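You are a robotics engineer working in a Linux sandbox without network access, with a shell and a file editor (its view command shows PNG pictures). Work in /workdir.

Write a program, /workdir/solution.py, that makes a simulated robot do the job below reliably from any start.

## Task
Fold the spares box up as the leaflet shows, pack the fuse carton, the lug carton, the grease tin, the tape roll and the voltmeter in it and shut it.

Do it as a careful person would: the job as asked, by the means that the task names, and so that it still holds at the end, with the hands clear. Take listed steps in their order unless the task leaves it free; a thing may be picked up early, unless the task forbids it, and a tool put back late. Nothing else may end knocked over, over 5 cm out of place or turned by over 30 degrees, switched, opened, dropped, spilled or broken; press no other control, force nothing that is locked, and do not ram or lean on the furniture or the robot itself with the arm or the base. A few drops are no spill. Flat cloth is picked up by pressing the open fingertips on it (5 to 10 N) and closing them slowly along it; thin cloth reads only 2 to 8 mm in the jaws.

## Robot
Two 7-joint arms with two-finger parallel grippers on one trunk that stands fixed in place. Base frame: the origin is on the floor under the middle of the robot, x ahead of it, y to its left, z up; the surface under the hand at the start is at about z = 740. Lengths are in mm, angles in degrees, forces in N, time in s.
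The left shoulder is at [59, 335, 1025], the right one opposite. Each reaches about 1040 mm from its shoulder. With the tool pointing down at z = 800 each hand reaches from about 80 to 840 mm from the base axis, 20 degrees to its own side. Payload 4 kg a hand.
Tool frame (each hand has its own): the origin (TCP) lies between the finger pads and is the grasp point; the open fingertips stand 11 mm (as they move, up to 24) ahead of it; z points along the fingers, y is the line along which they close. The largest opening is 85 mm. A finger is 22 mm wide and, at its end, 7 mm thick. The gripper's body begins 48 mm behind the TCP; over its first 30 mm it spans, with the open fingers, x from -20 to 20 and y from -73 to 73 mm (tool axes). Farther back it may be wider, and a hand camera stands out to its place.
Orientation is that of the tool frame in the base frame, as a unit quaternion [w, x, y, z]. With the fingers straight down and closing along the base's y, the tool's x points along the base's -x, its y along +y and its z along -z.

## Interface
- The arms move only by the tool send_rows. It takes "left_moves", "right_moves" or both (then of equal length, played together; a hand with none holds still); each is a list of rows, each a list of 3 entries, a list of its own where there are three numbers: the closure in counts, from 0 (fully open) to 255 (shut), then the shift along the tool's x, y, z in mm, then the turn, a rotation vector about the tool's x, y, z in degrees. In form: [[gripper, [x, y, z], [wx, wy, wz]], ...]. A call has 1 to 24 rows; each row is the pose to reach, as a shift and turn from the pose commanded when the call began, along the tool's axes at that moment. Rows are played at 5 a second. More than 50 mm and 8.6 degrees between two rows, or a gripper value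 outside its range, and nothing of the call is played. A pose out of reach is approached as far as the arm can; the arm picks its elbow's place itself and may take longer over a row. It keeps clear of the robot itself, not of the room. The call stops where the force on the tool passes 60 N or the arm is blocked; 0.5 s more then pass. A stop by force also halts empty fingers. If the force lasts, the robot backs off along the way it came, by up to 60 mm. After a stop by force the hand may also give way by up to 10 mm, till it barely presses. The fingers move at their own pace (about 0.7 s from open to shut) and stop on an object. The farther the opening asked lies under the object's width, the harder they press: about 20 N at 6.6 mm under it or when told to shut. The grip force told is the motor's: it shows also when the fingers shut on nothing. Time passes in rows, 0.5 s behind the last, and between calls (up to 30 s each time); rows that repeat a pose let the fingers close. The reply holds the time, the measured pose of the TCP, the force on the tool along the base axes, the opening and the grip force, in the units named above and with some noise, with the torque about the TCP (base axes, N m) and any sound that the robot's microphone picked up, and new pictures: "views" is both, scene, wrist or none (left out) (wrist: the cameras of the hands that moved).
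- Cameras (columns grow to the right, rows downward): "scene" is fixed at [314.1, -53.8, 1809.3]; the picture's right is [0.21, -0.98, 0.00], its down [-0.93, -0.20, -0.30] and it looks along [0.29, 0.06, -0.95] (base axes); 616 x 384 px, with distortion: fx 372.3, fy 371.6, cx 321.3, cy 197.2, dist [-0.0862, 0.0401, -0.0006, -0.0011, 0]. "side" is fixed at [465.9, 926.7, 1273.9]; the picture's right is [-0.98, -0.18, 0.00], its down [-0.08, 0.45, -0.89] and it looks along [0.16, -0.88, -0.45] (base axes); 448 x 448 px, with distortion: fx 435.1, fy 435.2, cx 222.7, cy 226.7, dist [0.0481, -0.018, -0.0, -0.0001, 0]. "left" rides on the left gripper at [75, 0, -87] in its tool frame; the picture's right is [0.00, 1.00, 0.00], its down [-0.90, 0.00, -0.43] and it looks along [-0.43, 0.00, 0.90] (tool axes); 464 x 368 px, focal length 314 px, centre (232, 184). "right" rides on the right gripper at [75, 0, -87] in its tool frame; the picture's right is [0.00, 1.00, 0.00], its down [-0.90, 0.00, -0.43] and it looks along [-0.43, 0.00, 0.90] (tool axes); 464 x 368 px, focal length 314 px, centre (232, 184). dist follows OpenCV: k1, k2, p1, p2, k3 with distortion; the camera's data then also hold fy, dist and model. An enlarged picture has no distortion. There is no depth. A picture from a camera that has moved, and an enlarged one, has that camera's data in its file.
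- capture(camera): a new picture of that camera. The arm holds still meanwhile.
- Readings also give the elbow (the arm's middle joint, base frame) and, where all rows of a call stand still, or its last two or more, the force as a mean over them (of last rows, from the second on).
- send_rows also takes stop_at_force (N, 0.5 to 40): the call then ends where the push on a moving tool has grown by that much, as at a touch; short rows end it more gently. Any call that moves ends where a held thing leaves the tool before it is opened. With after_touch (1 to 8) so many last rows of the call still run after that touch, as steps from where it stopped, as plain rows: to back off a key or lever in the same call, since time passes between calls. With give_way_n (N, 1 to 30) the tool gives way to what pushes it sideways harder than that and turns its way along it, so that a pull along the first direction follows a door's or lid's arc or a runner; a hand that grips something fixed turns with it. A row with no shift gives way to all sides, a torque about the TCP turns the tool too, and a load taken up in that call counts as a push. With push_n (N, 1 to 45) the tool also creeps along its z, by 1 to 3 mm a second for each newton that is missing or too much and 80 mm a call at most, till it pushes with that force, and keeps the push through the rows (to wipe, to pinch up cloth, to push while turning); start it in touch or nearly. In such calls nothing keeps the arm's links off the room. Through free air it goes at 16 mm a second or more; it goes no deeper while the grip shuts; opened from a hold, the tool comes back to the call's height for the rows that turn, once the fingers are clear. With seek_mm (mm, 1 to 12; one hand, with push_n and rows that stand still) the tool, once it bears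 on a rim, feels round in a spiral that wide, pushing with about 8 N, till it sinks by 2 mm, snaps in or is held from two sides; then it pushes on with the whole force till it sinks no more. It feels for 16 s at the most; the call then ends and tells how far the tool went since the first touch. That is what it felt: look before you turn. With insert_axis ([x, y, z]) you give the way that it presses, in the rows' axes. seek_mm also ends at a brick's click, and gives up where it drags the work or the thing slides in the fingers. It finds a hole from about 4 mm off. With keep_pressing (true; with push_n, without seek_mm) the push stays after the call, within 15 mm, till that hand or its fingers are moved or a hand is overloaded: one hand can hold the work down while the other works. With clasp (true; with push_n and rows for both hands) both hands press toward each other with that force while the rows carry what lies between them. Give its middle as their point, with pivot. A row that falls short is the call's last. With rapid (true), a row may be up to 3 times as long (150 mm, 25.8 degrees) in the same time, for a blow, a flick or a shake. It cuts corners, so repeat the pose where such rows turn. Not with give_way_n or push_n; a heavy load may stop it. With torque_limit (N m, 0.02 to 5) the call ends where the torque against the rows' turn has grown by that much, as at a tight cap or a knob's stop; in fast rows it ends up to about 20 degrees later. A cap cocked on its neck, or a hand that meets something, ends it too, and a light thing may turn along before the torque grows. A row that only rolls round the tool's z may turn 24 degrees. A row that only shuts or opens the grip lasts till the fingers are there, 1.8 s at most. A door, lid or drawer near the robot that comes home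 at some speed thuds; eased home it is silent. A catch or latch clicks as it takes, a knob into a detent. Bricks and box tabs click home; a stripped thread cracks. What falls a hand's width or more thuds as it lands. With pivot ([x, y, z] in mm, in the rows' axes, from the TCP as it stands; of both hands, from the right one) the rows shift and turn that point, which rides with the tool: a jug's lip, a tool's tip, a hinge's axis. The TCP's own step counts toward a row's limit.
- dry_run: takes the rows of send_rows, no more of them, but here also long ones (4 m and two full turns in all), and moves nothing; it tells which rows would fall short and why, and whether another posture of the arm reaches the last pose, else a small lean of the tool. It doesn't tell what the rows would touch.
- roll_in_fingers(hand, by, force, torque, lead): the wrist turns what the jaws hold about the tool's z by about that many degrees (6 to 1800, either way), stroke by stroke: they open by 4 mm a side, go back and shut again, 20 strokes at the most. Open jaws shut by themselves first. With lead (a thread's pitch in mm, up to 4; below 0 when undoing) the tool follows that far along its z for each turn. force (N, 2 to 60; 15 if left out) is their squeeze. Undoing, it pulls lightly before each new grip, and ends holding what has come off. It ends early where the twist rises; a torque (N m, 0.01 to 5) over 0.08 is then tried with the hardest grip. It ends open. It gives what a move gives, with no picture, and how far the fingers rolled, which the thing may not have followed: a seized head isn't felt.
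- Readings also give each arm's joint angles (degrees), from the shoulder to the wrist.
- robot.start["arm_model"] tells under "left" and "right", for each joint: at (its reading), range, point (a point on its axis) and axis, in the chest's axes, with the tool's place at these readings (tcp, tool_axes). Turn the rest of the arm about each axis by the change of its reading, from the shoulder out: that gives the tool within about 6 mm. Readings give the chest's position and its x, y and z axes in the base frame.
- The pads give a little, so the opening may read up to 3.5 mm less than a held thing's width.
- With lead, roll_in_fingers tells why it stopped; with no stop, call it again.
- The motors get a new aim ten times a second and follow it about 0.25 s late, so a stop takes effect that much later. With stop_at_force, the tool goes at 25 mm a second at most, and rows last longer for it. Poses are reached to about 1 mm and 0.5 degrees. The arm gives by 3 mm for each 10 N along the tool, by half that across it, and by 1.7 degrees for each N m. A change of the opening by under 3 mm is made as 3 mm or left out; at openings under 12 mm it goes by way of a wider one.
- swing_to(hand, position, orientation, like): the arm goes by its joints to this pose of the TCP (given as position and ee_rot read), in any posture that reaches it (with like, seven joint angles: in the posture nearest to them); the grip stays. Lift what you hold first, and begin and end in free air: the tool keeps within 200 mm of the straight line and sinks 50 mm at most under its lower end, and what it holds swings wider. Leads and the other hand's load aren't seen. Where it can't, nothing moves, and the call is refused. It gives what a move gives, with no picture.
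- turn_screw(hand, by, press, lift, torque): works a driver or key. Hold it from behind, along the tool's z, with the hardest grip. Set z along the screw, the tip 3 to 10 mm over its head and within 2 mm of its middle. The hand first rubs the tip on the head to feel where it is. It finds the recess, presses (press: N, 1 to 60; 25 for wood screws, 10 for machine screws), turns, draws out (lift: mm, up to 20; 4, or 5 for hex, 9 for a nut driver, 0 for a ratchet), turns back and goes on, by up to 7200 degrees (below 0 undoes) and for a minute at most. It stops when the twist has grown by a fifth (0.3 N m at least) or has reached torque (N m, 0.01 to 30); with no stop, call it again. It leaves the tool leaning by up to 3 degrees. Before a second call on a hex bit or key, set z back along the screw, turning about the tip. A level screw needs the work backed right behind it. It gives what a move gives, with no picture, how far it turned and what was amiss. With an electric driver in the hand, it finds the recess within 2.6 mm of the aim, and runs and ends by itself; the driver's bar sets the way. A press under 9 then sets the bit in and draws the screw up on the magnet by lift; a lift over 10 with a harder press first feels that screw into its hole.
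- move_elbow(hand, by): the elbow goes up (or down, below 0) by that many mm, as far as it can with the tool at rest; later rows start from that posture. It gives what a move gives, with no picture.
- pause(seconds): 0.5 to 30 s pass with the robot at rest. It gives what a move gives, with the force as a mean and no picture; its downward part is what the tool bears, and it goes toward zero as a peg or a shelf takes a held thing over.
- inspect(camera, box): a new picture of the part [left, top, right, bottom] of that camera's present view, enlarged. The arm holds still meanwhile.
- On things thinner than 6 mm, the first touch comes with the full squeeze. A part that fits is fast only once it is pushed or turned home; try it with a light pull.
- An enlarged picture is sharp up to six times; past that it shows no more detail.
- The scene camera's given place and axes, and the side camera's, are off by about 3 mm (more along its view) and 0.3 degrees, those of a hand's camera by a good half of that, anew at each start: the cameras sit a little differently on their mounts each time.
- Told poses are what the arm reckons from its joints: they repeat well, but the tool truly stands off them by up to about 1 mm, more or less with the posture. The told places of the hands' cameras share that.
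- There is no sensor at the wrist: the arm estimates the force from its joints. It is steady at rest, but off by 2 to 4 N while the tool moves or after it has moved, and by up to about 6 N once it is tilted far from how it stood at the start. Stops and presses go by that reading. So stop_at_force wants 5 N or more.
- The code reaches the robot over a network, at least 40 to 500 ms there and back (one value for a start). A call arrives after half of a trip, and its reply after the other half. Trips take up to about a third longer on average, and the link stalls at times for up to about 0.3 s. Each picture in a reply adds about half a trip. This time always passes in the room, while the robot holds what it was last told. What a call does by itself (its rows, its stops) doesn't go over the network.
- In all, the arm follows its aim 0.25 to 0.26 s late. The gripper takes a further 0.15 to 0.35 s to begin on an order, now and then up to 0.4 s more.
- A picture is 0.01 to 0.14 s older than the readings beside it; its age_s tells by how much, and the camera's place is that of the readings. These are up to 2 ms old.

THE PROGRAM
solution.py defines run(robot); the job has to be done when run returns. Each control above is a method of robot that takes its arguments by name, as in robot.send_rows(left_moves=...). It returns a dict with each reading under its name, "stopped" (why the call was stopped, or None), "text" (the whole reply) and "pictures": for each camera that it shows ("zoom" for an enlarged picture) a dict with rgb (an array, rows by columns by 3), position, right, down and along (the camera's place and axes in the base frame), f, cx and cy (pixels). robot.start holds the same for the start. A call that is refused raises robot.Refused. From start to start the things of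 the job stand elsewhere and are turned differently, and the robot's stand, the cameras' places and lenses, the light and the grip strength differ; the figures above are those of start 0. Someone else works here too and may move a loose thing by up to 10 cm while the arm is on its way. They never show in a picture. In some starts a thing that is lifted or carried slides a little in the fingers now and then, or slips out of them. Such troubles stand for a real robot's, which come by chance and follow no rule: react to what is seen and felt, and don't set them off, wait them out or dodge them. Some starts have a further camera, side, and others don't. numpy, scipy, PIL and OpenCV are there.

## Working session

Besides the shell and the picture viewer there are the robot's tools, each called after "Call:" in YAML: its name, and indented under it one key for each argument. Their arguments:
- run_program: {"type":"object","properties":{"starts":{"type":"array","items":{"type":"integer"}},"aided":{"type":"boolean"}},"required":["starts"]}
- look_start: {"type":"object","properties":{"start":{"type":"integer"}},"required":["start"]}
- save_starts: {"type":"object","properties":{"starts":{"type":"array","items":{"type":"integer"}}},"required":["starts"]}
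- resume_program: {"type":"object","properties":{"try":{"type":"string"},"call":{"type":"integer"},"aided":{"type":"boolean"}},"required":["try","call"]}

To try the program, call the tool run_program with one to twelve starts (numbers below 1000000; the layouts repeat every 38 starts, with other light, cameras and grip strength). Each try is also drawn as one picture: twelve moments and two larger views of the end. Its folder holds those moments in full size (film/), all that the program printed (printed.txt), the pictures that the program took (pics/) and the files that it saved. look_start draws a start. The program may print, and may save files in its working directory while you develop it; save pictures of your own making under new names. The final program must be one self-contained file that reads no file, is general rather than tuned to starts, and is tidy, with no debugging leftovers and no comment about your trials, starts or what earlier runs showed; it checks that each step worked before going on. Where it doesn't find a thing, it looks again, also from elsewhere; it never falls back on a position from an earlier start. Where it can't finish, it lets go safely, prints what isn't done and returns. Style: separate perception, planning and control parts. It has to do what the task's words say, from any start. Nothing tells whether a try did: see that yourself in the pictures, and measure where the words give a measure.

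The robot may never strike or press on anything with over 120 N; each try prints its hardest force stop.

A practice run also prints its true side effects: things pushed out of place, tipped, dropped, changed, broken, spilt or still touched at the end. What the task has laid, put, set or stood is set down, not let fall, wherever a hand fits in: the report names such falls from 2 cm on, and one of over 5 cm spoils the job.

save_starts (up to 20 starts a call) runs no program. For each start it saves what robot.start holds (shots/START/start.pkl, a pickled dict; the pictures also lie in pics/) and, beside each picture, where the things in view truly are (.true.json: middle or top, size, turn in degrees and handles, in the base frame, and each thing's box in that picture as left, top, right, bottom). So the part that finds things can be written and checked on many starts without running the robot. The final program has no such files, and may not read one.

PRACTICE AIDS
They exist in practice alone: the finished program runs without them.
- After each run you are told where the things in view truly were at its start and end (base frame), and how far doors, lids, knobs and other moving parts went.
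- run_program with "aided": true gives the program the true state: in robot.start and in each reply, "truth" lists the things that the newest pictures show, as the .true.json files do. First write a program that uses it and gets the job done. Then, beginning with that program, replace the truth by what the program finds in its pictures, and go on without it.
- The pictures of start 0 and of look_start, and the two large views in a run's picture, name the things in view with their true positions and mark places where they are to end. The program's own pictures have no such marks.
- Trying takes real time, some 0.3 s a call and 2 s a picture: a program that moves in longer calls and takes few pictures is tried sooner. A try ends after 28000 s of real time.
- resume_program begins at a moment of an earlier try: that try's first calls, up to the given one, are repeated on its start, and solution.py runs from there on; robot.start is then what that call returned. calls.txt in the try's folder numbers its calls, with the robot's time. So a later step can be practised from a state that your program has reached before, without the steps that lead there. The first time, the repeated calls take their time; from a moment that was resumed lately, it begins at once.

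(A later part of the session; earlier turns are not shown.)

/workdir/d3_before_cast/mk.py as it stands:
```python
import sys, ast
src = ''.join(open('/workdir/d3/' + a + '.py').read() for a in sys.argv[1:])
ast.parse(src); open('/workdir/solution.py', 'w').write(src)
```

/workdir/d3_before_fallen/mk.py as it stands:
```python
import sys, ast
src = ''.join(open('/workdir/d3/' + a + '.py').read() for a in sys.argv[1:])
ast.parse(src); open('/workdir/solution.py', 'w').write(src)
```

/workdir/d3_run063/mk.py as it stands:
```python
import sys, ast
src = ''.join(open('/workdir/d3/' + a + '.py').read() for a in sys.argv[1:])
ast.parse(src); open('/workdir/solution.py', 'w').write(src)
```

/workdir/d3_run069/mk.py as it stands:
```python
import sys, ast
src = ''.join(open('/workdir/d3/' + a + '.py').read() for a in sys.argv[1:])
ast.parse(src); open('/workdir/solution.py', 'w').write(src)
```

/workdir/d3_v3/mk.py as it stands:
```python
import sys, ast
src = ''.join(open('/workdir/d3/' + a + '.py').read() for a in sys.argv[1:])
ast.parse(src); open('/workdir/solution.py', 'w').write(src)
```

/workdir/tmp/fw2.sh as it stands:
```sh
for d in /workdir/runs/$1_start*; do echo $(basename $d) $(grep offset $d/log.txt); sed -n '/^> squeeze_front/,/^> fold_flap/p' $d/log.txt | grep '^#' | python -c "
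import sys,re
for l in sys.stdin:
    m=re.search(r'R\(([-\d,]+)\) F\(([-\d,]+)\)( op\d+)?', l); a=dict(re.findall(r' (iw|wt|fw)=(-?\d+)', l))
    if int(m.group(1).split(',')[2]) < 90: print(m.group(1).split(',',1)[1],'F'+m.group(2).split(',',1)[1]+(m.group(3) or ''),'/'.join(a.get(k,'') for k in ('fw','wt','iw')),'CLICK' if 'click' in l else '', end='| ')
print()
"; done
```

```bash
cd /workdir; sh tmp/fw2.sh 082; grep -h 'look_at_box.*fw=' runs/082*/log.txt | cut -c1-130
```

```text
082_start153 offset 57
-60,50 F-3,1 op43 83/56/29 | -61,11 F2,6 op30 88/97/53 | -71,11 F5,1 op9 90/71/109 | -71,11 F4,21 op9 90/73/107 | -71,10 F3,26 op10 90/80/101 | -71,10 F2,31 op10 90/81/100 CLICK| -77,6 F0,0 op45 89/81/98 | -72,62 F1,-2 89/89/90 | -72,62 F1,-1 89/89/90 | 
082_start162 offset 52
-60,50 F-1,-1 op42 85/39/61 | -63,9 F2,2 op30 88/64/91 | -71,10 F6,1 op9 90/68/112 | -71,9 F6,17 op9 90/68/112 | -70,8 F6,21 op9 90/68/112 | -70,8 F4,28 op9 90/68/112 | -70,8 F3,34 op9 90/70/111 | -70,8 F2,40 op10 90/72/108 | -70,8 F2,44 op10 90/75/105 | -70,7 F0,49 op10 90/80/100 CLICK| -76,7 F1,1 op45 90/79/100 | -72,63 F1,-1 89/84/95 | -72,63 F1,-1 89/84/95 | 
082_start165 offset 50
-57,50 F-2,1 op42 86/40/65 | -62,10 F0,1 op28 88/61/96 | -71,11 F3,-2 op9 90/66/114 | -71,10 F3,17 op9 90/66/114 | -72,10 F2,24 op9 90/66/114 | -72,10 F1,30 op9 90/66/113 | -71,10 F0,37 op9 90/68/112 | -71,10 F-1,41 op9 90/70/110 | -71,10 F-2,47 op9 90/73/107 | -75,7 F1,-0 op46 90/74/105 | -72,63 F-0,-2 89/85/94 CLICK| -70,63 F0,-1 89/85/94 | 
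082_start174 offset 50
-59,49 F-2,0 op43 84/56/29 | -58,28 F-2,2 op38 87/83/39 | -61,10 F2,6 op30 88/97/54 | -70,11 F5,1 op14 89/71/103 | -70,11 F0,3 op9 90/71/109 | -70,10 F1,22 op9 90/80/100 CLICK| -75,6 F-1,1 op46 89/81/98 | -71,62 F-2,2 89/91/88 | -71,62 F-2,2 89/91/88 | 
082_start52 offset 50
-58,49 F-2,1 op42 86/50/34 | -60,11 F-0,4 op31 89/93/58 | -70,12 F3,2 op11 90/70/107 | -71,10 F3,18 op10 90/80/100 CLICK| -73,7 F0,1 op45 89/80/99 | -70,63 F1,-1 89/91/88 | -70,63 F1,-0 89/91/88 | 
look11 #82 198s/410 look_at_box B(505,-60,271)e(-1,1,-0) True q68 fw=29/47 wt=36/44 iw=98/25 ls=86/84 rs=85/84 clicks=0 [0.7]
look12 #103 251s/533 look_at_box B(506,-61,270)e(-1,0,0) True q74 fw=89/89 wt=82/89 iw=97/90 ls=91/90 rs=92/89 clicks=2 [0.5]
look11 #83 216s/446 look_at_box B(497,-63,270)e(-2,0,-1) True q66 fw=38/45 wt=68/28 iw=97/59 ls=89/85 rs=86/84 clicks=0 [0.6]
look12 #104 263s/554 look_at_box B(498,-64,270)e(-2,-0,0) True q65 fw=90/89 wt=82/84 iw=97/95 ls=94/90 rs=89/89 clicks=2 [0.5]
look17 #111 263s/528 look_at_box B(500,-86,271)e(2,-2,1) True q74 fw=40/50 wt=51/30 iw=49/65 ls=83/85 rs=86/84 clicks=0 [0.7]
look18 #131 307s/630 look_at_box B(502,-88,270)e(2,0,0) True q75 fw=87/89 wt=82/85 iw=97/94 ls=90/90 rs=88/89 clicks=2 [0.5]
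look11 #83 198s/405 look_at_box B(481,-164,270)e(-1,0,-0) True q69 fw=36/46 wt=66/47 iw=97/25 ls=84/84 rs=88/85 clicks=0 [0.7]
look12 #100 238s/492 look_at_box B(482,-167,270)e(-0,0,-0) True q71 fw=90/89 wt=82/91 iw=97/88 ls=89/90 rs=94/89 clicks=2 [0.6]
look11 #83 211s/428 look_at_box B(494,-64,269)e(-0,-0,-1) True q79 fw=36/44 wt=60/46 iw=97/31 ls=86/84 rs=85/84 clicks=0 [0.8]
look12 #98 249s/512 look_at_box B(493,-64,269)e(-1,-0,-0) True q78 fw=89/89 wt=82/91 iw=97/88 ls=90/90 rs=89/89 clicks=2 [0.4]
```

```bash
cd /workdir; python d3/mk.py geom model see poses plan ctrl fold job; python -m py_compile solution.py && echo compiles; wc -l solution.py; awk 'length>120' solution.py; python -m pyflakes solution.py 2>/dev/null; diff tmp/solution_run069.py solution.py; grep -n -i "truth\|pickle\|open(\|debug\|start [0-9]" solution.py; cp solution.py tmp/solution_v3.py; rm -rf d3_v3; cp -r d3 d3_v3; ls runs | tail -3
```

```text
compiles
1630 solution.py
1078c1078,1081
<     """Catch the rolled wall in the jaws, squeeze it together and wipe down it, so that the tabs enter their slots."""
---
>     """Catch the rolled wall in the jaws and squeeze it together, which brings the tabs over their slots.
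> 
>     The jaws close while they sink, so that the inner fingertip stays on the wall's face and off its edge.
>     """
1085,1090c1088,1094
<     sink = [at(-75.3, *step) for step in ((36, 22), (31, 18), (27, 14), (23, 10), (18, 6), (13, 3), (9, 0), (6, 0))]
<     squeeze = [at(-75.5, z, 0, opening) for opening, z in ((36, 6), (30, 6), (24, 7), (18, 8), (12, 8), (2, 8))]
<     hands.go({ROLLER: catch + sink})
<     hands.go({ROLLER: [pose for pose in squeeze for _ in range(4)]})
<     if not together():
<         hands.go({ROLLER: squeeze[-1:] * 12})
---
>     sink = [at(-75.3, *step) for step in ((36, 22), (31, 18), (27, 14, 38), (23, 10, 38), (18, 6, 34), (15, 3, 34),
>                                           (12, 0, 30), (9, 0, 30), (7, 0, 30))]
>     squeeze = [at(-75.5, z, 0, opening) for opening, z in ((24, 7), (18, 8), (12, 8), (2, 8))]
>     for way, rows in ((catch, 1), (sink, 2), (squeeze, 4)):
>         hands.go({ROLLER: [pose for pose in way for _ in range(rows)]})
>     if not together():      # the tabs stick on the base: lift them a little
>         hands.go({ROLLER: [squeeze[-1].shifted(0, 0, z) for z in (2, 4, 6, 6, 6, 6, 3, 0, 0, 0)]})
1094,1095c1098,1113
<     wipe = [squeeze[-1].shifted(0, 0, -depth) for depth in (4, 6, 8, 10, 10, 10, 10, 4)]
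<     hands.go({ROLLER: wipe + [wipe[-1].gripping(closure(opening)) for opening in (13, 13, 13, 13, 13, 13, 45)]})
---
> 
> 
> def wipe_front_wall(hands, force):
>     """Push the squeezing hand down till the tabs click or it meets that force, and open it.
> 
>     The hand also pulls toward the front, so that it is the inner wall that it drags down and lets go of last.
>     """
>     arms, here = hands.arms, hands.aim(ROLLER).shifted(0, -3, 0)
>     clicks = arms.clicks
>     hands.go({ROLLER: [here.shifted(0, 0, -depth) for depth in (0, 4, 6, 8, 10, 10, 10)]})
>     for depth in range(13, 35, 3):
>         if arms.clicks >= clicks + 2 or arms.force(ROLLER)[2] > force:
>             break
>         hands.go({ROLLER: [here.shifted(0, 0, -depth)] * 3})
>     eased = here.shifted(0, 0, -4)
>     hands.go({ROLLER: [eased] + [eased.gripping(closure(opening)) for opening in (13, 13, 13, 13, 13, 13, 45)]})
1100c1118
<     hands.reach({ROLLER: [touching(vec(0, -70, z), UP, front_hand(0)) for z in (56, 48, 42, 36, 31, 31, 31, 60)]}, 75)
---
>     hands.reach({ROLLER: [touching(vec(0, -69.5, z), UP, front_hand(0)) for z in (56, 48, 42, 36, 31, 30, 30, 60)]}, 75)
1104c1122
< def make_front_wall(hands, rolled):
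---
> def make_front_wall(hands, rolled, force):
1111a1130
>     wipe_front_wall(hands, force)
1544c1563
<         for _ in range(5):
---
>         for force in (10, 45, 45, 45, 45):       # gently at first
1546c1565
<             self.attempt(make_front_wall, self.hands, self.angle('front wall') > 30)
---
>             self.attempt(make_front_wall, self.hands, self.angle('front wall') > 30, force)
082_start165
082_start174
082_start52
```

Call:
run_program:
  starts: [193,194,195,196,198,201,202,203,204,206,207,208]
  aided: false

```text
start 193: the program ran to its end; ended at 565 s after 278 calls; force stops 0; side effects: none; picture: runs/083_start193/film.png
truly, at the start (base frame, mm): spares box middle [580.0, -12.0, 741.0], turned -140.0 degrees; fuse carton middle [349.0, 94.0, 749.0], turned 119.0 degrees; spares box inside top [581.0, -14.0, 743.0], turned -140.0 degrees; lug carton middle [385.0, 292.0, 750.0], turned -141.0 degrees; grease tin middle [289.0, 214.0, 749.0], turned 130.0 degrees; tape roll middle [378.0, -140.0, 749.0], turned 146.0 degrees; voltmeter middle [535.0, -296.0, 750.0], turned -69.0 degrees; spares box inner wall middle [485.0, 101.0, 741.0], turned to 0.0 degrees (shut 90.0, open 0.0); spares box wall top middle [502.0, 82.0, 741.0], turned to -0.0 degrees (shut 90.0, open 0.0); spares box left front ear middle [612.0, 143.0, 741.0], turned to -0.0 degrees (shut 90.0, open 0.0); spares box front wall middle [518.0, 62.0, 741.0], turned to -0.0 degrees (shut 90.0, open 0.0); spares box right back ear middle [547.0, -166.0, 741.0], turned to 0.0 degrees (shut 90.0, open 0.0); spares box right side middle [485.0, -92.0, 741.0], turned to 0.0 degrees (shut 90.0, open 0.0); leaflet middle [728.0, 364.0, 873.0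], turned -73.0 degrees; spares box right lid wing middle [616.0, -232.0, 741.0], turned to 0.0 degrees (shut 90.0, open 0.0); spares box left side middle [676.0, 67.0, 741.0], turned to 0.0 degrees (shut 90.0, open 0.0)
truly, at the end (base frame, mm): spares box middle [481.0, -55.0, 741.0], turned -89.0 degrees; fuse carton middle [447.0, -101.0, 752.0], turned 90.0 degrees; spares box inside top [483.0, -55.0, 743.0], turned -89.0 degrees; lug carton middle [450.0, -13.0, 753.0], turned -89.0 degrees; grease tin middle [508.0, 6.0, 752.0], turned 166.0 degrees; tape roll middle [510.0, -50.0, 752.0], turned 148.0 degrees; voltmeter middle [506.0, -116.0, 753.0], turned -179.0 degrees; spares box left back ear middle [551.0, 22.0, 764.0], turned to 89.4 degrees (shut 90.0, open 0.0); spares box right back ear middle [553.0, -131.0, 764.0], turned to 89.4 degrees (shut 90.0, open 0.0); spares box left lid wing middle [484.0, 41.0, 767.0], turned to 91.7 degrees (shut 90.0, open 0.0); spares box right lid wing middle [487.0, -153.0, 767.0], turned to 87.6 degrees (shut 90.0, open 0.0); spares box left side middle [480.0, 46.0, 764.0], turned to 89.9 degrees (shut 90.0, open 0.0); spares box right side middle [483.0, -157.0, 764.0], turned to 89.5 degrees (shut 90.0, open 0.0); spares box lid middle [488.0, -55.0, 784.0], turned to 94.0 degrees (shut 90.0, open 0.0); spares box back wall middle [556.0, -54.0, 764.0], turned to 88.3 degrees (shut 90.0, open 0.0); spares box left front ear middle [409.0, 17.0, 764.0], turned to 89.6 degrees (shut 90.0, open 0.0)
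truly, parts that move: spares box inner wall turns from 90 (shut) to 0 (open) degrees: 0 at the start, 0 to 108.7 on the way, 91.1 at the end; spares box wall top turns from 90 (shut) to 0 (open) degrees: -0 at the start, -0 to 97.4 on the way, 88 at the end; spares box left front ear turns from 90 (shut) to 0 (open) degrees: -0 at the start, -38.8 to 150.4 on the way, 89.6 at the end; spares box front wall turns from 90 (shut) to 0 (open) degrees: -0 at the start, -0 to 90.8 on the way, 89.3 at the end; spares box right back ear turns from 90 (shut) to 0 (open) degrees: 0 at the start, -27.9 to 153.5 on the way, 89.4 at the end; spares box right side turns from 90 (shut) to 0 (open) degrees: 0 at the start, -0.2 to 146.7 on the way, 89.5 at the end; spares box right lid wing turns from 90 (shut) to 0 (open) degrees: 0 at the start, 0 to 150 on the way, 87.6 at the end; spares box left side turns from 90 (shut) to 0 (open) degrees: 0 at the start, -0.2 to 149.4 on the way, 89.9 at the end
The box is folded, packed and shut.

start 194: the program ran to its end; ended at 482 s after 242 calls; force stops 0; side effects: none; picture: runs/083_start194/film.png
truly, at the start (base frame, mm): spares box middle [493.0, 22.0, 741.0], turned -90.0 degrees; fuse carton middle [525.0, 308.0, 749.0], turned -176.0 degrees; spares box inside top [495.0, 22.0, 743.0], turned -90.0 degrees; lug carton middle [421.0, 280.0, 750.0], turned -108.0 degrees; grease tin middle [611.0, 256.0, 749.0], turned -145.0 degrees; tape roll middle [348.0, -203.0, 749.0], turned 59.0 degrees; voltmeter middle [588.0, -238.0, 750.0], turned 173.0 degrees; spares box right side middle [493.0, -103.0, 741.0], turned to 0.0 degrees (shut 90.0, open 0.0); spares box right back ear middle [589.0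, -103.0, 741.0], turned to 0.0 degrees (shut 90.0, open 0.0); spares box left side middle [494.0, 146.0, 741.0], turned to 0.0 degrees (shut 90.0, open 0.0); spares box right front ear middle [394.0, -102.0, 741.0], turned to -0.0 degrees (shut 90.0, open 0.0); spares box left back ear middle [590.0, 145.0, 741.0], turned to 0.0 degrees (shut 90.0, open 0.0); spares box left front ear middle [394.0, 146.0, 741.0], turned to -0.0 degrees (shut 90.0, open 0.0); spares box right lid wing middle [684.0, -93.0, 741.0], turned to 0.0 degrees (shut 90.0, open 0.0); spares box back wall middle [590.0, 21.0, 741.0], turned to -0.0 degrees (shut 90.0, open 0.0); spares box front wall middle [397.0, 22.0, 741.0], turned to -0.0 degrees (shut 90.0, open 0.0)
truly, at the end (base frame, mm): spares box middle [494.0, -31.0, 741.0], turned -88.0 degrees; fuse carton middle [463.0, -77.0, 752.0], turned -88.0 degrees; spares box inside top [496.0, -31.0, 743.0], turned -88.0 degrees; lug carton middle [461.0, 11.0, 753.0], turned -88.0 degrees; grease tin middle [520.0, 29.0, 752.0], turned -66.0 degrees; tape roll middle [522.0, -25.0, 752.0], turned 92.0 degrees; voltmeter middle [520.0, -88.0, 753.0], turned -179.0 degrees; spares box left back ear middle [563.0, 47.0, 764.0], turned to 89.4 degrees (shut 90.0, open 0.0); spares box right back ear middle [567.0, -105.0, 764.0], turned to 89.4 degrees (shut 90.0, open 0.0); spares box left lid wing middle [496.0, 66.0, 767.0], turned to 91.5 degrees (shut 90.0, open 0.0); spares box right lid wing middle [501.0, -128.0, 767.0], turned to 87.6 degrees (shut 90.0, open 0.0); spares box left side middle [491.0, 71.0, 764.0], turned to 89.8 degrees (shut 90.0, open 0.0); spares box right side middle [497.0, -132.0, 764.0], turned to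 89.5 degrees (shut 90.0, open 0.0); spares box lid middle [501.0, -30.0, 784.0], turned to 94.2 degrees (shut 90.0, open 0.0); spares box back wall middle [569.0, -29.0, 764.0], turned to 87.5 degrees (shut 90.0, open 0.0); spares box left front ear middle [421.0, 40.0, 764.0], turned to 89.6 degrees (shut 90.0, open 0.0)
truly, parts that move: spares box right side turns from 90 (shut) to 0 (open) degrees: 0 at the start, 0 to 146.7 on the way, 89.5 at the end; spares box right back ear turns from 90 (shut) to 0 (open) degrees: 0 at the start, -27.9 to 151.1 on the way, 89.4 at the end; spares box left side turns from 90 (shut) to 0 (open) degrees: 0 at the start, -0.1 to 147.4 on the way, 89.8 at the end; spares box right front ear turns from 90 (shut) to 0 (open) degrees: -0 at the start, -27.9 to 152.4 on the way, 89.6 at the end; spares box left back ear turns from 90 (shut) to 0 (open) degrees: 0 at the start, -30.5 to 151.8 on the way, 89.4 at the end; spares box left front ear turns from 90 (shut) to 0 (open) degrees: -0 at the start, -30.5 to 151.4 on the way, 89.6 at the end; spares box right lid wing turns from 90 (shut) to 0 (open) degrees: 0 at the start, 0 to 147.8 on the way, 87.6 at the end; spares box back wall turns from 90 (shut) to 0 (open) degrees: -0 at the start, -0.1 to 90.5 on the way, 87.5 at the end
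The box is folded, packed and shut.

start 195: the program ran to its end; ended at 522 s after 281 calls; force stops 0; side effects: none; picture: runs/083_start195/film.png
truly, at the start (base frame, mm): spares box middle [586.0, -1.0, 741.0], turned -116.0 degrees; fuse carton middle [407.0, 137.0, 749.0], turned -114.0 degrees; spares box inside top [587.0, -2.0, 743.0], turned -116.0 degrees; lug carton middle [476.0, 348.0, 750.0], turned 48.0 degrees; grease tin middle [608.0, 231.0, 749.0], turned 19.0 degrees; tape roll middle [422.0, -166.0, 749.0], turned 12.0 degrees; voltmeter middle [717.0, -307.0, 750.0], turned 142.0 degrees; spares box right side middle [532.0, -113.0, 741.0], turned to 0.0 degrees (shut 90.0, open 0.0); spares box right back ear middle [619.0, -154.0, 741.0], turned to 0.0 degrees (shut 90.0, open 0.0); spares box right front ear middle [442.0, -70.0, 741.0], turned to -0.0 degrees (shut 90.0, open 0.0); spares box left front ear middle [550.0, 154.0, 741.0], turned to -0.0 degrees (shut 90.0, open 0.0); spares box back wall middle [673.0, -43.0, 741.0], turned to -0.0 degrees (shut 90.0, open 0.0); spares box right lid wing middle [709.0, -187.0, 741.0], turned to 0.0 degrees (shut 90.0, open 0.0); spares box front wall middle [498.0, 41.0, 741.0], turned to -0.0 degrees (shut 90.0, open 0.0); spares box wall top middle [475.0, 52.0, 741.0], turned to -0.0 degrees (shut 90.0, open 0.0); spares box inner wall middle [452.0, 63.0, 741.0], turned to 0.0 degrees (shut 90.0, open 0.0)
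truly, at the end (base frame, mm): spares box middle [503.0, -57.0, 741.0], turned -90.0 degrees; fuse carton middle [469.0, -102.0, 752.0], turned -90.0 degrees; spares box inside top [505.0, -57.0, 743.0], turned -90.0 degrees; lug carton middle [469.0, -15.0, 753.0], turned 90.0 degrees; grease tin middle [532.0, 6.0, 752.0], turned 59.0 degrees; tape roll middle [533.0, -53.0, 752.0], turned 15.0 degrees; voltmeter middle [530.0, -118.0, 753.0], turned -180.0 degrees; spares box right back ear middle [574.0, -133.0, 764.0], turned to 89.6 degrees (shut 90.0, open 0.0); spares box left back ear middle [573.0, 20.0, 764.0], turned to 89.6 degrees (shut 90.0, open 0.0); spares box right lid wing middle [506.0, -154.0, 767.0], turned to 87.6 degrees (shut 90.0, open 0.0); spares box left lid wing middle [505.0, 41.0, 767.0], turned to 87.6 degrees (shut 90.0, open 0.0); spares box right side middle [503.0, -159.0, 764.0], turned to 89.3 degrees (shut 90.0, open 0.0); spares box left side middle [502.0, 45.0, 764.0], turned to 89.9 degrees (shut 90.0, open 0.0); spares box lid middle [508.0, -57.0, 784.0], turned to 92.0 degrees (shut 90.0, open 0.0); spares box back wall middle [577.0, -56.0, 764.0], turned to 90.0 degrees (shut 90.0, open 0.0); spares box right front ear middle [432.0, -130.0, 764.0], turned to 89.6 degrees (shut 90.0, open 0.0)
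truly, parts that move: spares box right side turns from 90 (shut) to 0 (open) degrees: 0 at the start, -0.1 to 148.2 on the way, 89.3 at the end; spares box right back ear turns from 90 (shut) to 0 (open) degrees: 0 at the start, -34 to 151.3 on the way, 89.6 at the end; spares box right front ear turns from 90 (shut) to 0 (open) degrees: -0 at the start, -34 to 151.4 on the way, 89.6 at the end; spares box left front ear turns from 90 (shut) to 0 (open) degrees: -0 at the start, -29.7 to 152.2 on the way, 89.6 at the end; spares box back wall turns from 90 (shut) to 0 (open) degrees: -0 at the start, -0.2 to 90.5 on the way, 90 at the end; spares box right lid wing turns from 90 (shut) to 0 (open) degrees: 0 at the start, 0 to 149.6 on the way, 87.6 at the end; spares box front wall turns from 90 (shut) to 0 (open) degrees: -0 at the start, -0 to 90.5 on the way, 89.5 at the end; spares box wall top turns from 90 (shut) to 0 (open) degrees: -0 at the start, -0 to 82.1 on the way, 79.2 at the end
The box is folded, packed and shut.

start 196: the program ran to its end; ended at 421 s after 219 calls; force stops 0; side effects: none; picture: runs/083_start196/film.png
truly, at the start (base frame, mm): spares box middle [479.0, -5.0, 741.0], turned -95.0 degrees; fuse carton middle [412.0, 253.0, 749.0], turned 34.0 degrees; spares box inside top [480.0, -6.0, 743.0], turned -95.0 degrees; lug carton middle [503.0, 276.0, 750.0], turned -92.0 degrees; grease tin middle [609.0, 202.0, 749.0], turned 84.0 degrees; tape roll middle [550.0, -287.0, 749.0], turned -179.0 degrees; voltmeter middle [350.0, -251.0, 750.0], turned -38.0 degrees; spares box left side middle [489.0, 118.0, 741.0], turned to 0.0 degrees (shut 90.0, open 0.0); spares box left front ear middle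 [390.0, 127.0, 741.0], turned to -0.0 degrees (shut 90.0, open 0.0); spares box left back ear middle [585.0, 110.0, 741.0], turned to 0.0 degrees (shut 90.0, open 0.0); spares box right side middle [468.0, -129.0, 741.0], turned to 0.0 degrees (shut 90.0, open 0.0); spares box right back ear middle [563.0, -137.0, 741.0], turned to 0.0 degrees (shut 90.0, open 0.0); spares box right front ear middle [369.0, -120.0, 741.0], turned to -0.0 degrees (shut 90.0, open 0.0); spares box right lid wing middle [659.0, -136.0, 741.0], turned to 0.0 degrees (shut 90.0, open 0.0); spares box left lid wing middle [679.0, 92.0, 741.0], turned to 0.0 degrees (shut 90.0, open 0.0); spares box back wall middle [575.0, -14.0, 741.0], turned to -0.0 degrees (shut 90.0, open 0.0)
truly, at the end (base frame, mm): spares box middle [496.0, -65.0, 741.0], turned -87.0 degrees; fuse carton middle [467.0, -112.0, 752.0], turned 94.0 degrees; spares box inside top [498.0, -64.0, 743.0], turned -87.0 degrees; lug carton middle [462.0, -24.0, 753.0], turned -86.0 degrees; grease tin middle [521.0, -4.0, 752.0], turned 128.0 degrees; tape roll middle [526.0, -58.0, 752.0], turned -130.0 degrees; voltmeter middle [527.0, -123.0, 753.0], turned 4.0 degrees; spares box right back ear middle [572.0, -137.0, 764.0], turned to 89.5 degrees (shut 90.0, open 0.0); spares box left back ear middle [563.0, 16.0, 764.0], turned to 89.5 degrees (shut 90.0, open 0.0); spares box right lid wing middle [505.0, -162.0, 767.0], turned to 87.6 degrees (shut 90.0, open 0.0); spares box left lid wing middle [494.0, 33.0, 767.0], turned to 89.9 degrees (shut 90.0, open 0.0); spares box right side middle [502.0, -166.0, 764.0], turned to 89.4 degrees (shut 90.0, open 0.0); spares box left side middle [490.0, 37.0, 764.0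], turned to 89.9 degrees (shut 90.0, open 0.0); spares box lid middle [502.0, -64.0, 784.0], turned to 92.7 degrees (shut 90.0, open 0.0); spares box back wall middle [570.0, -60.0, 764.0], turned to 89.6 degrees (shut 90.0, open 0.0); spares box right front ear middle [430.0, -142.0, 764.0], turned to 89.6 degrees (shut 90.0, open 0.0)
truly, parts that move: spares box left side turns from 90 (shut) to 0 (open) degrees: 0 at the start, 0 to 147 on the way, 89.9 at the end; spares box left front ear turns from 90 (shut) to 0 (open) degrees: -0 at the start, -28.9 to 153.5 on the way, 89.6 at the end; spares box left back ear turns from 90 (shut) to 0 (open) degrees: 0 at the start, -28.9 to 152.3 on the way, 89.5 at the end; spares box right side turns from 90 (shut) to 0 (open) degrees: 0 at the start, -0.1 to 147.3 on the way, 89.4 at the end; spares box right back ear turns from 90 (shut) to 0 (open) degrees: 0 at the start, -30.1 to 150.1 on the way, 89.5 at the end; spares box right front ear turns from 90 (shut) to 0 (open) degrees: -0 at the start, -30.2 to 152.5 on the way, 89.6 at the end; spares box right lid wing turns from 90 (shut) to 0 (open) degrees: 0 at the start, 0 to 148.5 on the way, 87.6 at the end; spares box left lid wing turns from 90 (shut) to 0 (open) degrees: 0 at the start, 0 to 156.8 on the way, 89.9 at the end
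The box is folded, packed and shut.

start 198: the program ran to its end; ended at 460 s after 221 calls; force stops 0; side effects: none; picture: runs/083_start198/film.png
truly, at the start (base frame, mm): spares box middle [485.0, -36.0, 741.0], turned -97.0 degrees; fuse carton middle [423.0, 181.0, 749.0], turned -36.0 degrees; spares box inside top [486.0, -36.0, 743.0], turned -97.0 degrees; lug carton middle [523.0, 302.0, 750.0], turned 167.0 degrees; grease tin middle [609.0, 181.0, 749.0], turned 155.0 degrees; tape roll middle [438.0, -242.0, 749.0], turned 56.0 degrees; voltmeter middle [539.0, -316.0, 750.0], turned -144.0 degrees; spares box right side middle [469.0, -159.0, 741.0], turned to 0.0 degrees (shut 90.0, open 0.0); spares box right back ear middle [565.0, -171.0, 741.0], turned to 0.0 degrees (shut 90.0, open 0.0); spares box left side middle [500.0, 87.0, 741.0], turned to 0.0 degrees (shut 90.0, open 0.0); spares box left front ear middle [401.0, 99.0, 741.0], turned to -0.0 degrees (shut 90.0, open 0.0); spares box left back ear middle [595.0, 75.0, 741.0], turned to 0.0 degrees (shut 90.0, open 0.0); spares box right front ear middle [371.0, -147.0, 741.0], turned to -0.0 degrees (shut 90.0, open 0.0); spares box right lid wing middle [660.0, -172.0, 741.0], turned to 0.0 degrees (shut 90.0, open 0.0); spares box back wall middle [581.0, -48.0, 741.0], turned to -0.0 degrees (shut 90.0, open 0.0); spares box front wall middle [388.0, -24.0, 741.0], turned to -0.0 degrees (shut 90.0, open 0.0)
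truly, at the end (base frame, mm): spares box middle [491.0, -52.0, 741.0], turned -89.0 degrees; fuse carton middle [461.0, -98.0, 752.0], turned 91.0 degrees; spares box inside top [493.0, -52.0, 743.0], turned -89.0 degrees; lug carton middle [461.0, -10.0, 753.0], turned 91.0 degrees; grease tin middle [520.0, 9.0, 752.0], turned -169.0 degrees; tape roll middle [522.0, -46.0, 752.0], turned 103.0 degrees; voltmeter middle [517.0, -111.0, 753.0], turned -178.0 degrees; spares box right back ear middle [564.0, -127.0, 764.0], turned to 89.5 degrees (shut 90.0, open 0.0); spares box left back ear middle [560.0, 26.0, 764.0], turned to 89.5 degrees (shut 90.0, open 0.0); spares box right lid wing middle [497.0, -150.0, 767.0], turned to 87.6 degrees (shut 90.0, open 0.0); spares box left lid wing middle [492.0, 45.0, 766.0], turned to 90.5 degrees (shut 90.0, open 0.0); spares box right side middle [494.0, -154.0, 764.0], turned to 89.4 degrees (shut 90.0, open 0.0); spares box left side middle [489.0, 49.0, 764.0], turned to 89.7 degrees (shut 90.0, open 0.0); spares box lid middle [497.0, -52.0, 784.0], turned to 93.1 degrees (shut 90.0, open 0.0); spares box back wall middle [566.0, -50.0, 764.0], turned to 89.2 degrees (shut 90.0, open 0.0); spares box right front ear middle [422.0, -127.0, 764.0], turned to 89.6 degrees (shut 90.0, open 0.0)
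truly, parts that move: spares box right side turns from 90 (shut) to 0 (open) degrees: 0 at the start, 0 to 147.5 on the way, 89.4 at the end; spares box right back ear turns from 90 (shut) to 0 (open) degrees: 0 at the start, -31.2 to 150.8 on the way, 89.5 at the end; spares box left side turns from 90 (shut) to 0 (open) degrees: 0 at the start, 0 to 146.6 on the way, 89.7 at the end; spares box left front ear turns from 90 (shut) to 0 (open) degrees: -0 at the start, -27.9 to 154.9 on the way, 89.6 at the end; spares box left back ear turns from 90 (shut) to 0 (open) degrees: 0 at the start, -27.9 to 149.8 on the way, 89.5 at the end; spares box right front ear turns from 90 (shut) to 0 (open) degrees: -0 at the start, -31.2 to 150.2 on the way, 89.6 at the end; spares box right lid wing turns from 90 (shut) to 0 (open) degrees: 0 at the start, 0 to 150.8 on the way, 87.6 at the end; spares box back wall turns from 90 (shut) to 0 (open) degrees: -0 at the start, -0 to 90.5 on the way, 89.2 at the end
The box is folded, packed and shut.

start 201: the program ran to its end; ended at 495 s after 280 calls; force stops 0; side effects: none; picture: runs/083_start201/film.png
truly, at the start (base frame, mm): spares box middle [575.0, -79.0, 741.0], turned -92.0 degrees; fuse carton middle [631.0, 125.0, 749.0], turned 71.0 degrees; spares box inside top [576.0, -79.0, 743.0], turned -92.0 degrees; lug carton middle [403.0, 113.0, 750.0], turned 70.0 degrees; grease tin middle [508.0, 175.0, 749.0], turned -127.0 degrees; tape roll middle [494.0, -295.0, 749.0], turned 74.0 degrees; voltmeter middle [587.0, -308.0, 750.0], turned -18.0 degrees; spares box left front ear middle [479.0, 48.0, 741.0], turned to -0.0 degrees (shut 90.0, open 0.0); spares box left side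 middle [579.0, 45.0, 741.0], turned to 0.0 degrees (shut 90.0, open 0.0); spares box right front ear middle [471.0, -200.0, 741.0], turned to -0.0 degrees (shut 90.0, open 0.0); spares box left back ear middle [675.0, 42.0, 741.0], turned to 0.0 degrees (shut 90.0, open 0.0); spares box right side middle [571.0, -203.0, 741.0], turned to 0.0 degrees (shut 90.0, open 0.0); spares box front wall middle [478.0, -76.0, 741.0], turned to -0.0 degrees (shut 90.0, open 0.0); spares box wall top middle [452.0, -75.0, 741.0], turned to -0.0 degrees (shut 90.0, open 0.0); spares box inner wall middle [427.0, -74.0, 741.0], turned to 0.0 degrees (shut 90.0, open 0.0); spares box right back ear middle [667.0, -206.0, 741.0], turned to 0.0 degrees (shut 90.0, open 0.0)
truly, at the end (base frame, mm): spares box middle [508.0, -91.0, 741.0], turned -89.0 degrees; fuse carton middle [477.0, -137.0, 752.0], turned 91.0 degrees; spares box inside top [510.0, -91.0, 743.0], turned -89.0 degrees; lug carton middle [476.0, -48.0, 753.0], turned 91.0 degrees; grease tin middle [533.0, -32.0, 752.0], turned -123.0 degrees; tape roll middle [534.0, -85.0, 752.0], turned 61.0 degrees; voltmeter middle [533.0, -152.0, 753.0], turned 1.0 degrees; spares box left back ear middle [578.0, -14.0, 764.0], turned to 89.6 degrees (shut 90.0, open 0.0); spares box right back ear middle [580.0, -167.0, 764.0], turned to 89.6 degrees (shut 90.0, open 0.0); spares box left lid wing middle [509.0, 6.0, 766.0], turned to 87.6 degrees (shut 90.0, open 0.0); spares box right lid wing middle [512.0, -189.0, 766.0], turned to 87.6 degrees (shut 90.0, open 0.0); spares box left side middle [507.0, 10.0, 764.0], turned to 89.7 degrees (shut 90.0, open 0.0); spares box right side middle [509.0, -193.0, 764.0],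 turned to 89.4 degrees (shut 90.0, open 0.0); spares box lid middle [513.0, -91.0, 784.0], turned to 92.3 degrees (shut 90.0, open 0.0); spares box back wall middle [582.0, -91.0, 764.0], turned to 90.1 degrees (shut 90.0, open 0.0); spares box left front ear middle [436.0, -19.0, 764.0], turned to 89.6 degrees (shut 90.0, open 0.0)
truly, parts that move: spares box left front ear turns from 90 (shut) to 0 (open) degrees: -0 at the start, -27.9 to 151.6 on the way, 89.6 at the end; spares box left side turns from 90 (shut) to 0 (open) degrees: 0 at the start, -0.1 to 146.7 on the way, 89.7 at the end; spares box right front ear turns from 90 (shut) to 0 (open) degrees: -0 at the start, -27.9 to 151.7 on the way, 89.6 at the end; spares box left back ear turns from 90 (shut) to 0 (open) degrees: 0 at the start, -27.9 to 154.3 on the way, 89.6 at the end; spares box right side turns from 90 (shut) to 0 (open) degrees: 0 at the start, -0.1 to 146.7 on the way, 89.4 at the end; spares box front wall turns from 90 (shut) to 0 (open) degrees: -0 at the start, -0 to 90.8 on the way, 89.3 at the end; spares box wall top turns from 90 (shut) to 0 (open) degrees: -0 at the start, -0 to 97.3 on the way, 88.2 at the end; spares box inner wall turns from 90 (shut) to 0 (open) degrees: 0 at the start, 0 to 109 on the way, 90.9 at the end
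The box is folded, packed and shut.

start 202: the program ran to its end; ended at 457 s after 241 calls; force stops 0; side effects: none; picture: runs/083_start202/film.png
truly, at the start (base frame, mm): spares box middle [389.0, 22.0, 741.0], turned -103.0 degrees; fuse carton middle [408.0, 227.0, 749.0], turned 155.0 degrees; spares box inside top [391.0, 22.0, 743.0], turned -103.0 degrees; lug carton middle [427.0, 317.0, 750.0], turned -23.0 degrees; grease tin middle [570.0, 241.0, 749.0], turned -157.0 degrees; tape roll middle [369.0, -191.0, 749.0], turned 146.0 degrees; voltmeter middle [538.0, -278.0, 750.0], turned 12.0 degrees; spares box right lid wing middle [550.0, -132.0, 741.0], turned to 0.0 degrees (shut 90.0, open 0.0); spares box right back ear middle [455.0, -120.0, 741.0], turned to 0.0 degrees (shut 90.0, open 0.0); spares box left back ear middle [511.0, 121.0, 741.0], turned to 0.0 degrees (shut 90.0, open 0.0); spares box left side middle [417.0, 143.0, 741.0], turned to 0.0 degrees (shut 90.0, open 0.0); spares box left lid wing middle [601.0, 91.0, 741.0], turned to 0.0 degrees (shut 90.0, open 0.0); spares box right side middle [361.0, -99.0, 741.0], turned to 0.0 degrees (shut 90.0, open 0.0); spares box left front ear middle [320.0, 165.0, 741.0], turned to -0.0 degrees (shut 90.0, open 0.0); spares box lid middle [573.0, -20.0, 741.0], turned to -0.0 degrees (shut 90.0, open 0.0); spares box back wall middle [484.0, 1.0, 741.0], turned to -0.0 degrees (shut 90.0, open 0.0)
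truly, at the end (base frame, mm): spares box middle [490.0, -41.0, 741.0], turned -88.0 degrees; fuse carton middle [459.0, -87.0, 752.0], turned -88.0 degrees; spares box inside top [492.0, -41.0, 743.0], turned -88.0 degrees; lug carton middle [455.0, 1.0, 753.0], turned -88.0 degrees; grease tin middle [517.0, 20.0, 752.0], turned -120.0 degrees; tape roll middle [520.0, -36.0, 752.0], turned -167.0 degrees; voltmeter middle [517.0, -100.0, 753.0], turned 2.0 degrees; spares box right back ear middle [563.0, -115.0, 764.0], turned to 89.4 degrees (shut 90.0, open 0.0); spares box left back ear middle [559.0, 37.0, 764.0], turned to 89.4 degrees (shut 90.0, open 0.0); spares box left lid wing middle [492.0, 57.0, 767.0], turned to 87.7 degrees (shut 90.0, open 0.0); spares box right lid wing middle [497.0, -139.0, 767.0], turned to 87.6 degrees (shut 90.0, open 0.0); spares box left side middle [488.0, 60.0, 764.0], turned to 89.8 degrees (shut 90.0, open 0.0); spares box right side middle [493.0, -143.0, 764.0], turned to 89.5 degrees (shut 90.0, open 0.0); spares box lid middle [497.0, -41.0, 784.0], turned to 94.3 degrees (shut 90.0, open 0.0); spares box back wall middle [565.0, -39.0, 764.0], turned to 87.9 degrees (shut 90.0, open 0.0); spares box left front ear middle [418.0, 30.0, 764.0], turned to 89.6 degrees (shut 90.0, open 0.0)
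truly, parts that move: spares box right lid wing turns from 90 (shut) to 0 (open) degrees: 0 at the start, 0 to 150.1 on the way, 87.6 at the end; spares box right back ear turns from 90 (shut) to 0 (open) degrees: 0 at the start, -27.9 to 151.3 on the way, 89.4 at the end; spares box left back ear turns from 90 (shut) to 0 (open) degrees: 0 at the start, -30.9 to 152.6 on the way, 89.4 at the end; spares box left side turns from 90 (shut) to 0 (open) degrees: 0 at the start, -0.2 to 147.5 on the way, 89.8 at the end; spares box left lid wing turns from 90 (shut) to 0 (open) degrees: 0 at the start, 0 to 153.6 on the way, 87.7 at the end; spares box right side turns from 90 (shut) to 0 (open) degrees: 0 at the start, -0.2 to 146.7 on the way, 89.5 at the end; spares box left front ear turns from 90 (shut) to 0 (open) degrees: -0 at the start, -30.9 to 151.9 on the way, 89.6 at the end; spares box lid turns from 90 (shut) to 0 (open) degrees: -0 at the start, -0.6 to 94.3 on the way, 94.3 at the end
The box is folded, packed and shut.

start 203: the program ran to its end; ended at 503 s after 281 calls; force stops 0; side effects: none; picture: runs/083_start203/film.png
truly, at the start (base frame, mm): spares box middle [589.0, -6.0, 741.0], turned -145.0 degrees; fuse carton middle [425.0, 455.0, 749.0], turned -85.0 degrees; spares box inside top [590.0, -7.0, 743.0], turned -145.0 degrees; lug carton middle [538.0, 328.0, 750.0], turned -56.0 degrees; grease tin middle [426.0, 209.0, 749.0], turned -67.0 degrees; tape roll middle [328.0, 86.0, 749.0], turned 4.0 degrees; voltmeter middle [366.0, -142.0, 750.0], turned 131.0 degrees; spares box right side middle [487.0, -76.0, 741.0], turned to 0.0 degrees (shut 90.0, open 0.0); spares box right front ear middle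 [431.0, 6.0, 741.0], turned to -0.0 degrees (shut 90.0, open 0.0); spares box right back ear middle [542.0, -155.0, 741.0], turned to 0.0 degrees (shut 90.0, open 0.0); spares box front wall middle [534.0, 74.0, 741.0], turned to -0.0 degrees (shut 90.0, open 0.0); spares box wall top middle [519.0, 95.0, 741.0], turned to -0.0 degrees (shut 90.0, open 0.0); spares box inner wall middle [505.0, 116.0, 741.0], turned to 0.0 degrees (shut 90.0, open 0.0); spares box back wall middle [644.0, -85.0, 741.0], turned to -0.0 degrees (shut 90.0, open 0.0); spares box right lid wing middle [604.0, -228.0, 741.0], turned to 0.0 degrees (shut 90.0, open 0.0); spares box left side middle [691.0, 65.0, 741.0], turned to 0.0 degrees (shut 90.0, open 0.0)
truly, at the end (base frame, mm): spares box middle [490.0, -92.0, 741.0], turned -88.0 degrees; fuse carton middle [459.0, -139.0, 752.0], turned -87.0 degrees; spares box inside top [492.0, -92.0, 743.0], turned -88.0 degrees; lug carton middle [454.0, -50.0, 753.0], turned -88.0 degrees; grease tin middle [515.0, -31.0, 752.0], turned -74.0 degrees; tape roll middle [519.0, -87.0, 752.0], turned 7.0 degrees; voltmeter middle [516.0, -152.0, 753.0], turned 2.0 degrees; spares box right back ear middle [564.0, -166.0, 764.0], turned to 89.5 degrees (shut 90.0, open 0.0); spares box left back ear middle [558.0, -13.0, 764.0], turned to 89.5 degrees (shut 90.0, open 0.0); spares box left lid wing middle [490.0, 5.0, 767.0], turned to 90.1 degrees (shut 90.0, open 0.0); spares box right lid wing middle [498.0, -190.0, 767.0], turned to 87.6 degrees (shut 90.0, open 0.0); spares box left side middle [487.0, 9.0, 764.0], turned to 89.7 degrees (shut 90.0, open 0.0); spares box right side middle [494.0, -194.0, 764.0], turned to 89.4 degrees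 (shut 90.0, open 0.0); spares box lid middle [496.0, -92.0, 784.0], turned to 93.3 degrees (shut 90.0, open 0.0); spares box back wall middle [565.0, -89.0, 764.0], turned to 89.0 degrees (shut 90.0, open 0.0); spares box left front ear middle [417.0, -22.0, 764.0], turned to 89.6 degrees (shut 90.0, open 0.0)
truly, parts that move: spares box right side turns from 90 (shut) to 0 (open) degrees: 0 at the start, -0.2 to 147.4 on the way, 89.4 at the end; spares box right front ear turns from 90 (shut) to 0 (open) degrees: -0 at the start, -30.7 to 152.7 on the way, 89.6 at the end; spares box right back ear turns from 90 (shut) to 0 (open) degrees: 0 at the start, -30.6 to 151 on the way, 89.5 at the end; spares box front wall turns from 90 (shut) to 0 (open) degrees: -0 at the start, -0 to 90.8 on the way, 89.3 at the end; spares box wall top turns from 90 (shut) to 0 (open) degrees: -0 at the start, -0 to 97.1 on the way, 86.9 at the end; spares box inner wall turns from 90 (shut) to 0 (open) degrees: 0 at the start, 0 to 108.8 on the way, 92.2 at the end; spares box back wall turns from 90 (shut) to 0 (open) degrees: -0 at the start, -0.3 to 90.5 on the way, 89 at the end; spares box right lid wing turns from 90 (shut) to 0 (open) degrees: 0 at the start, 0 to 148.2 on the way, 87.6 at the end
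The box is folded, packed and shut.

start 204: the program ran to its end; ended at 418 s after 220 calls; force stops 0; side effects: none; picture: runs/083_start204/film.png
truly, at the start (base frame, mm): spares box middle [578.0, -54.0, 741.0], turned -122.0 degrees; fuse carton middle [526.0, 195.0, 749.0], turned 166.0 degrees; spares box inside top [579.0, -54.0, 743.0], turned -122.0 degrees; lug carton middle [487.0, 292.0, 750.0], turned 45.0 degrees; grease tin middle [708.0, 192.0, 749.0], turned -16.0 degrees; tape roll middle [584.0, -288.0, 749.0], turned -77.0 degrees; voltmeter middle [658.0, -382.0, 750.0], turned -11.0 degrees; spares box left front ear middle [558.0, 104.0, 741.0], turned to -0.0 degrees (shut 90.0, open 0.0); spares box right side middle [513.0, -159.0, 741.0], turned to 0.0 degrees (shut 90.0, open 0.0); spares box right back ear middle [595.0, -209.0, 741.0], turned to 0.0 degrees (shut 90.0, open 0.0); spares box inner wall middle [452.0, 24.0, 741.0], turned to 0.0 degrees (shut 90.0, open 0.0); spares box wall top middle [473.0, 11.0, 741.0], turned to -0.0 degrees (shut 90.0, open 0.0); spares box right front ear middle [428.0, -107.0, 741.0], turned to -0.0 degrees (shut 90.0, open 0.0); spares box front wall middle [496.0, -3.0, 741.0], turned to -0.0 degrees (shut 90.0, open 0.0); spares box left side middle [643.0, 52.0, 741.0], turned to 0.0 degrees (shut 90.0, open 0.0); spares box right lid wing middle [681.0, -251.0, 741.0], turned to 0.0 degrees (shut 90.0, open 0.0)
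truly, at the end (base frame, mm): spares box middle [497.0, -69.0, 741.0], turned -89.0 degrees; fuse carton middle [464.0, -114.0, 752.0], turned -89.0 degrees; spares box inside top [499.0, -69.0, 743.0], turned -89.0 degrees; lug carton middle [465.0, -26.0, 753.0], turned 91.0 degrees; grease tin middle [523.0, -8.0, 752.0], turned 22.0 degrees; tape roll middle [526.0, -63.0, 752.0], turned -45.0 degrees; voltmeter middle [523.0, -128.0, 753.0], turned 1.0 degrees; spares box right back ear middle [570.0, -144.0, 764.0], turned to 89.5 degrees (shut 90.0, open 0.0); spares box left back ear middle [566.0, 9.0, 764.0], turned to 89.5 degrees (shut 90.0, open 0.0); spares box right lid wing middle [503.0, -167.0, 767.0], turned to 87.6 degrees (shut 90.0, open 0.0); spares box left lid wing middle [499.0, 27.0, 767.0], turned to 92.0 degrees (shut 90.0, open 0.0); spares box left side middle [495.0, 33.0, 764.0], turned to 89.7 degrees (shut 90.0, open 0.0); spares box right side middle [499.0, -171.0, 764.0], turned to 89.4 degrees (shut 90.0, open 0.0); spares box lid middle [503.0, -69.0, 784.0], turned to 93.5 degrees (shut 90.0, open 0.0); spares box back wall middle [572.0, -67.0, 764.0], turned to 88.7 degrees (shut 90.0, open 0.0); spares box left front ear middle [424.0, 2.0, 764.0], turned to 89.6 degrees (shut 90.0, open 0.0)
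truly, parts that move: spares box left front ear turns from 90 (shut) to 0 (open) degrees: -0 at the start, -31.3 to 151 on the way, 89.6 at the end; spares box right side turns from 90 (shut) to 0 (open) degrees: 0 at the start, 0 to 147.4 on the way, 89.4 at the end; spares box right back ear turns from 90 (shut) to 0 (open) degrees: 0 at the start, -30.3 to 153.9 on the way, 89.5 at the end; spares box inner wall turns from 90 (shut) to 0 (open) degrees: 0 at the start, 0 to 108.8 on the way, 90.8 at the end; spares box wall top turns from 90 (shut) to 0 (open) degrees: -0 at the start, -0 to 97.4 on the way, 88.3 at the end; spares box right front ear turns from 90 (shut) to 0 (open) degrees: -0 at the start, -30.4 to 151.4 on the way, 89.6 at the end; spares box front wall turns from 90 (shut) to 0 (open) degrees: -0 at the start, -0 to 90.8 on the way, 89.3 at the end; spares box left side turns from 90 (shut) to 0 (open) degrees: 0 at the start, -0.1 to 147.6 on the way, 89.7 at the end
The box is folded, packed and shut.

start 206: the program ran to its end; ended at 587 s after 265 calls; force stops 0; side effects: none; picture: runs/083_start206/film.png
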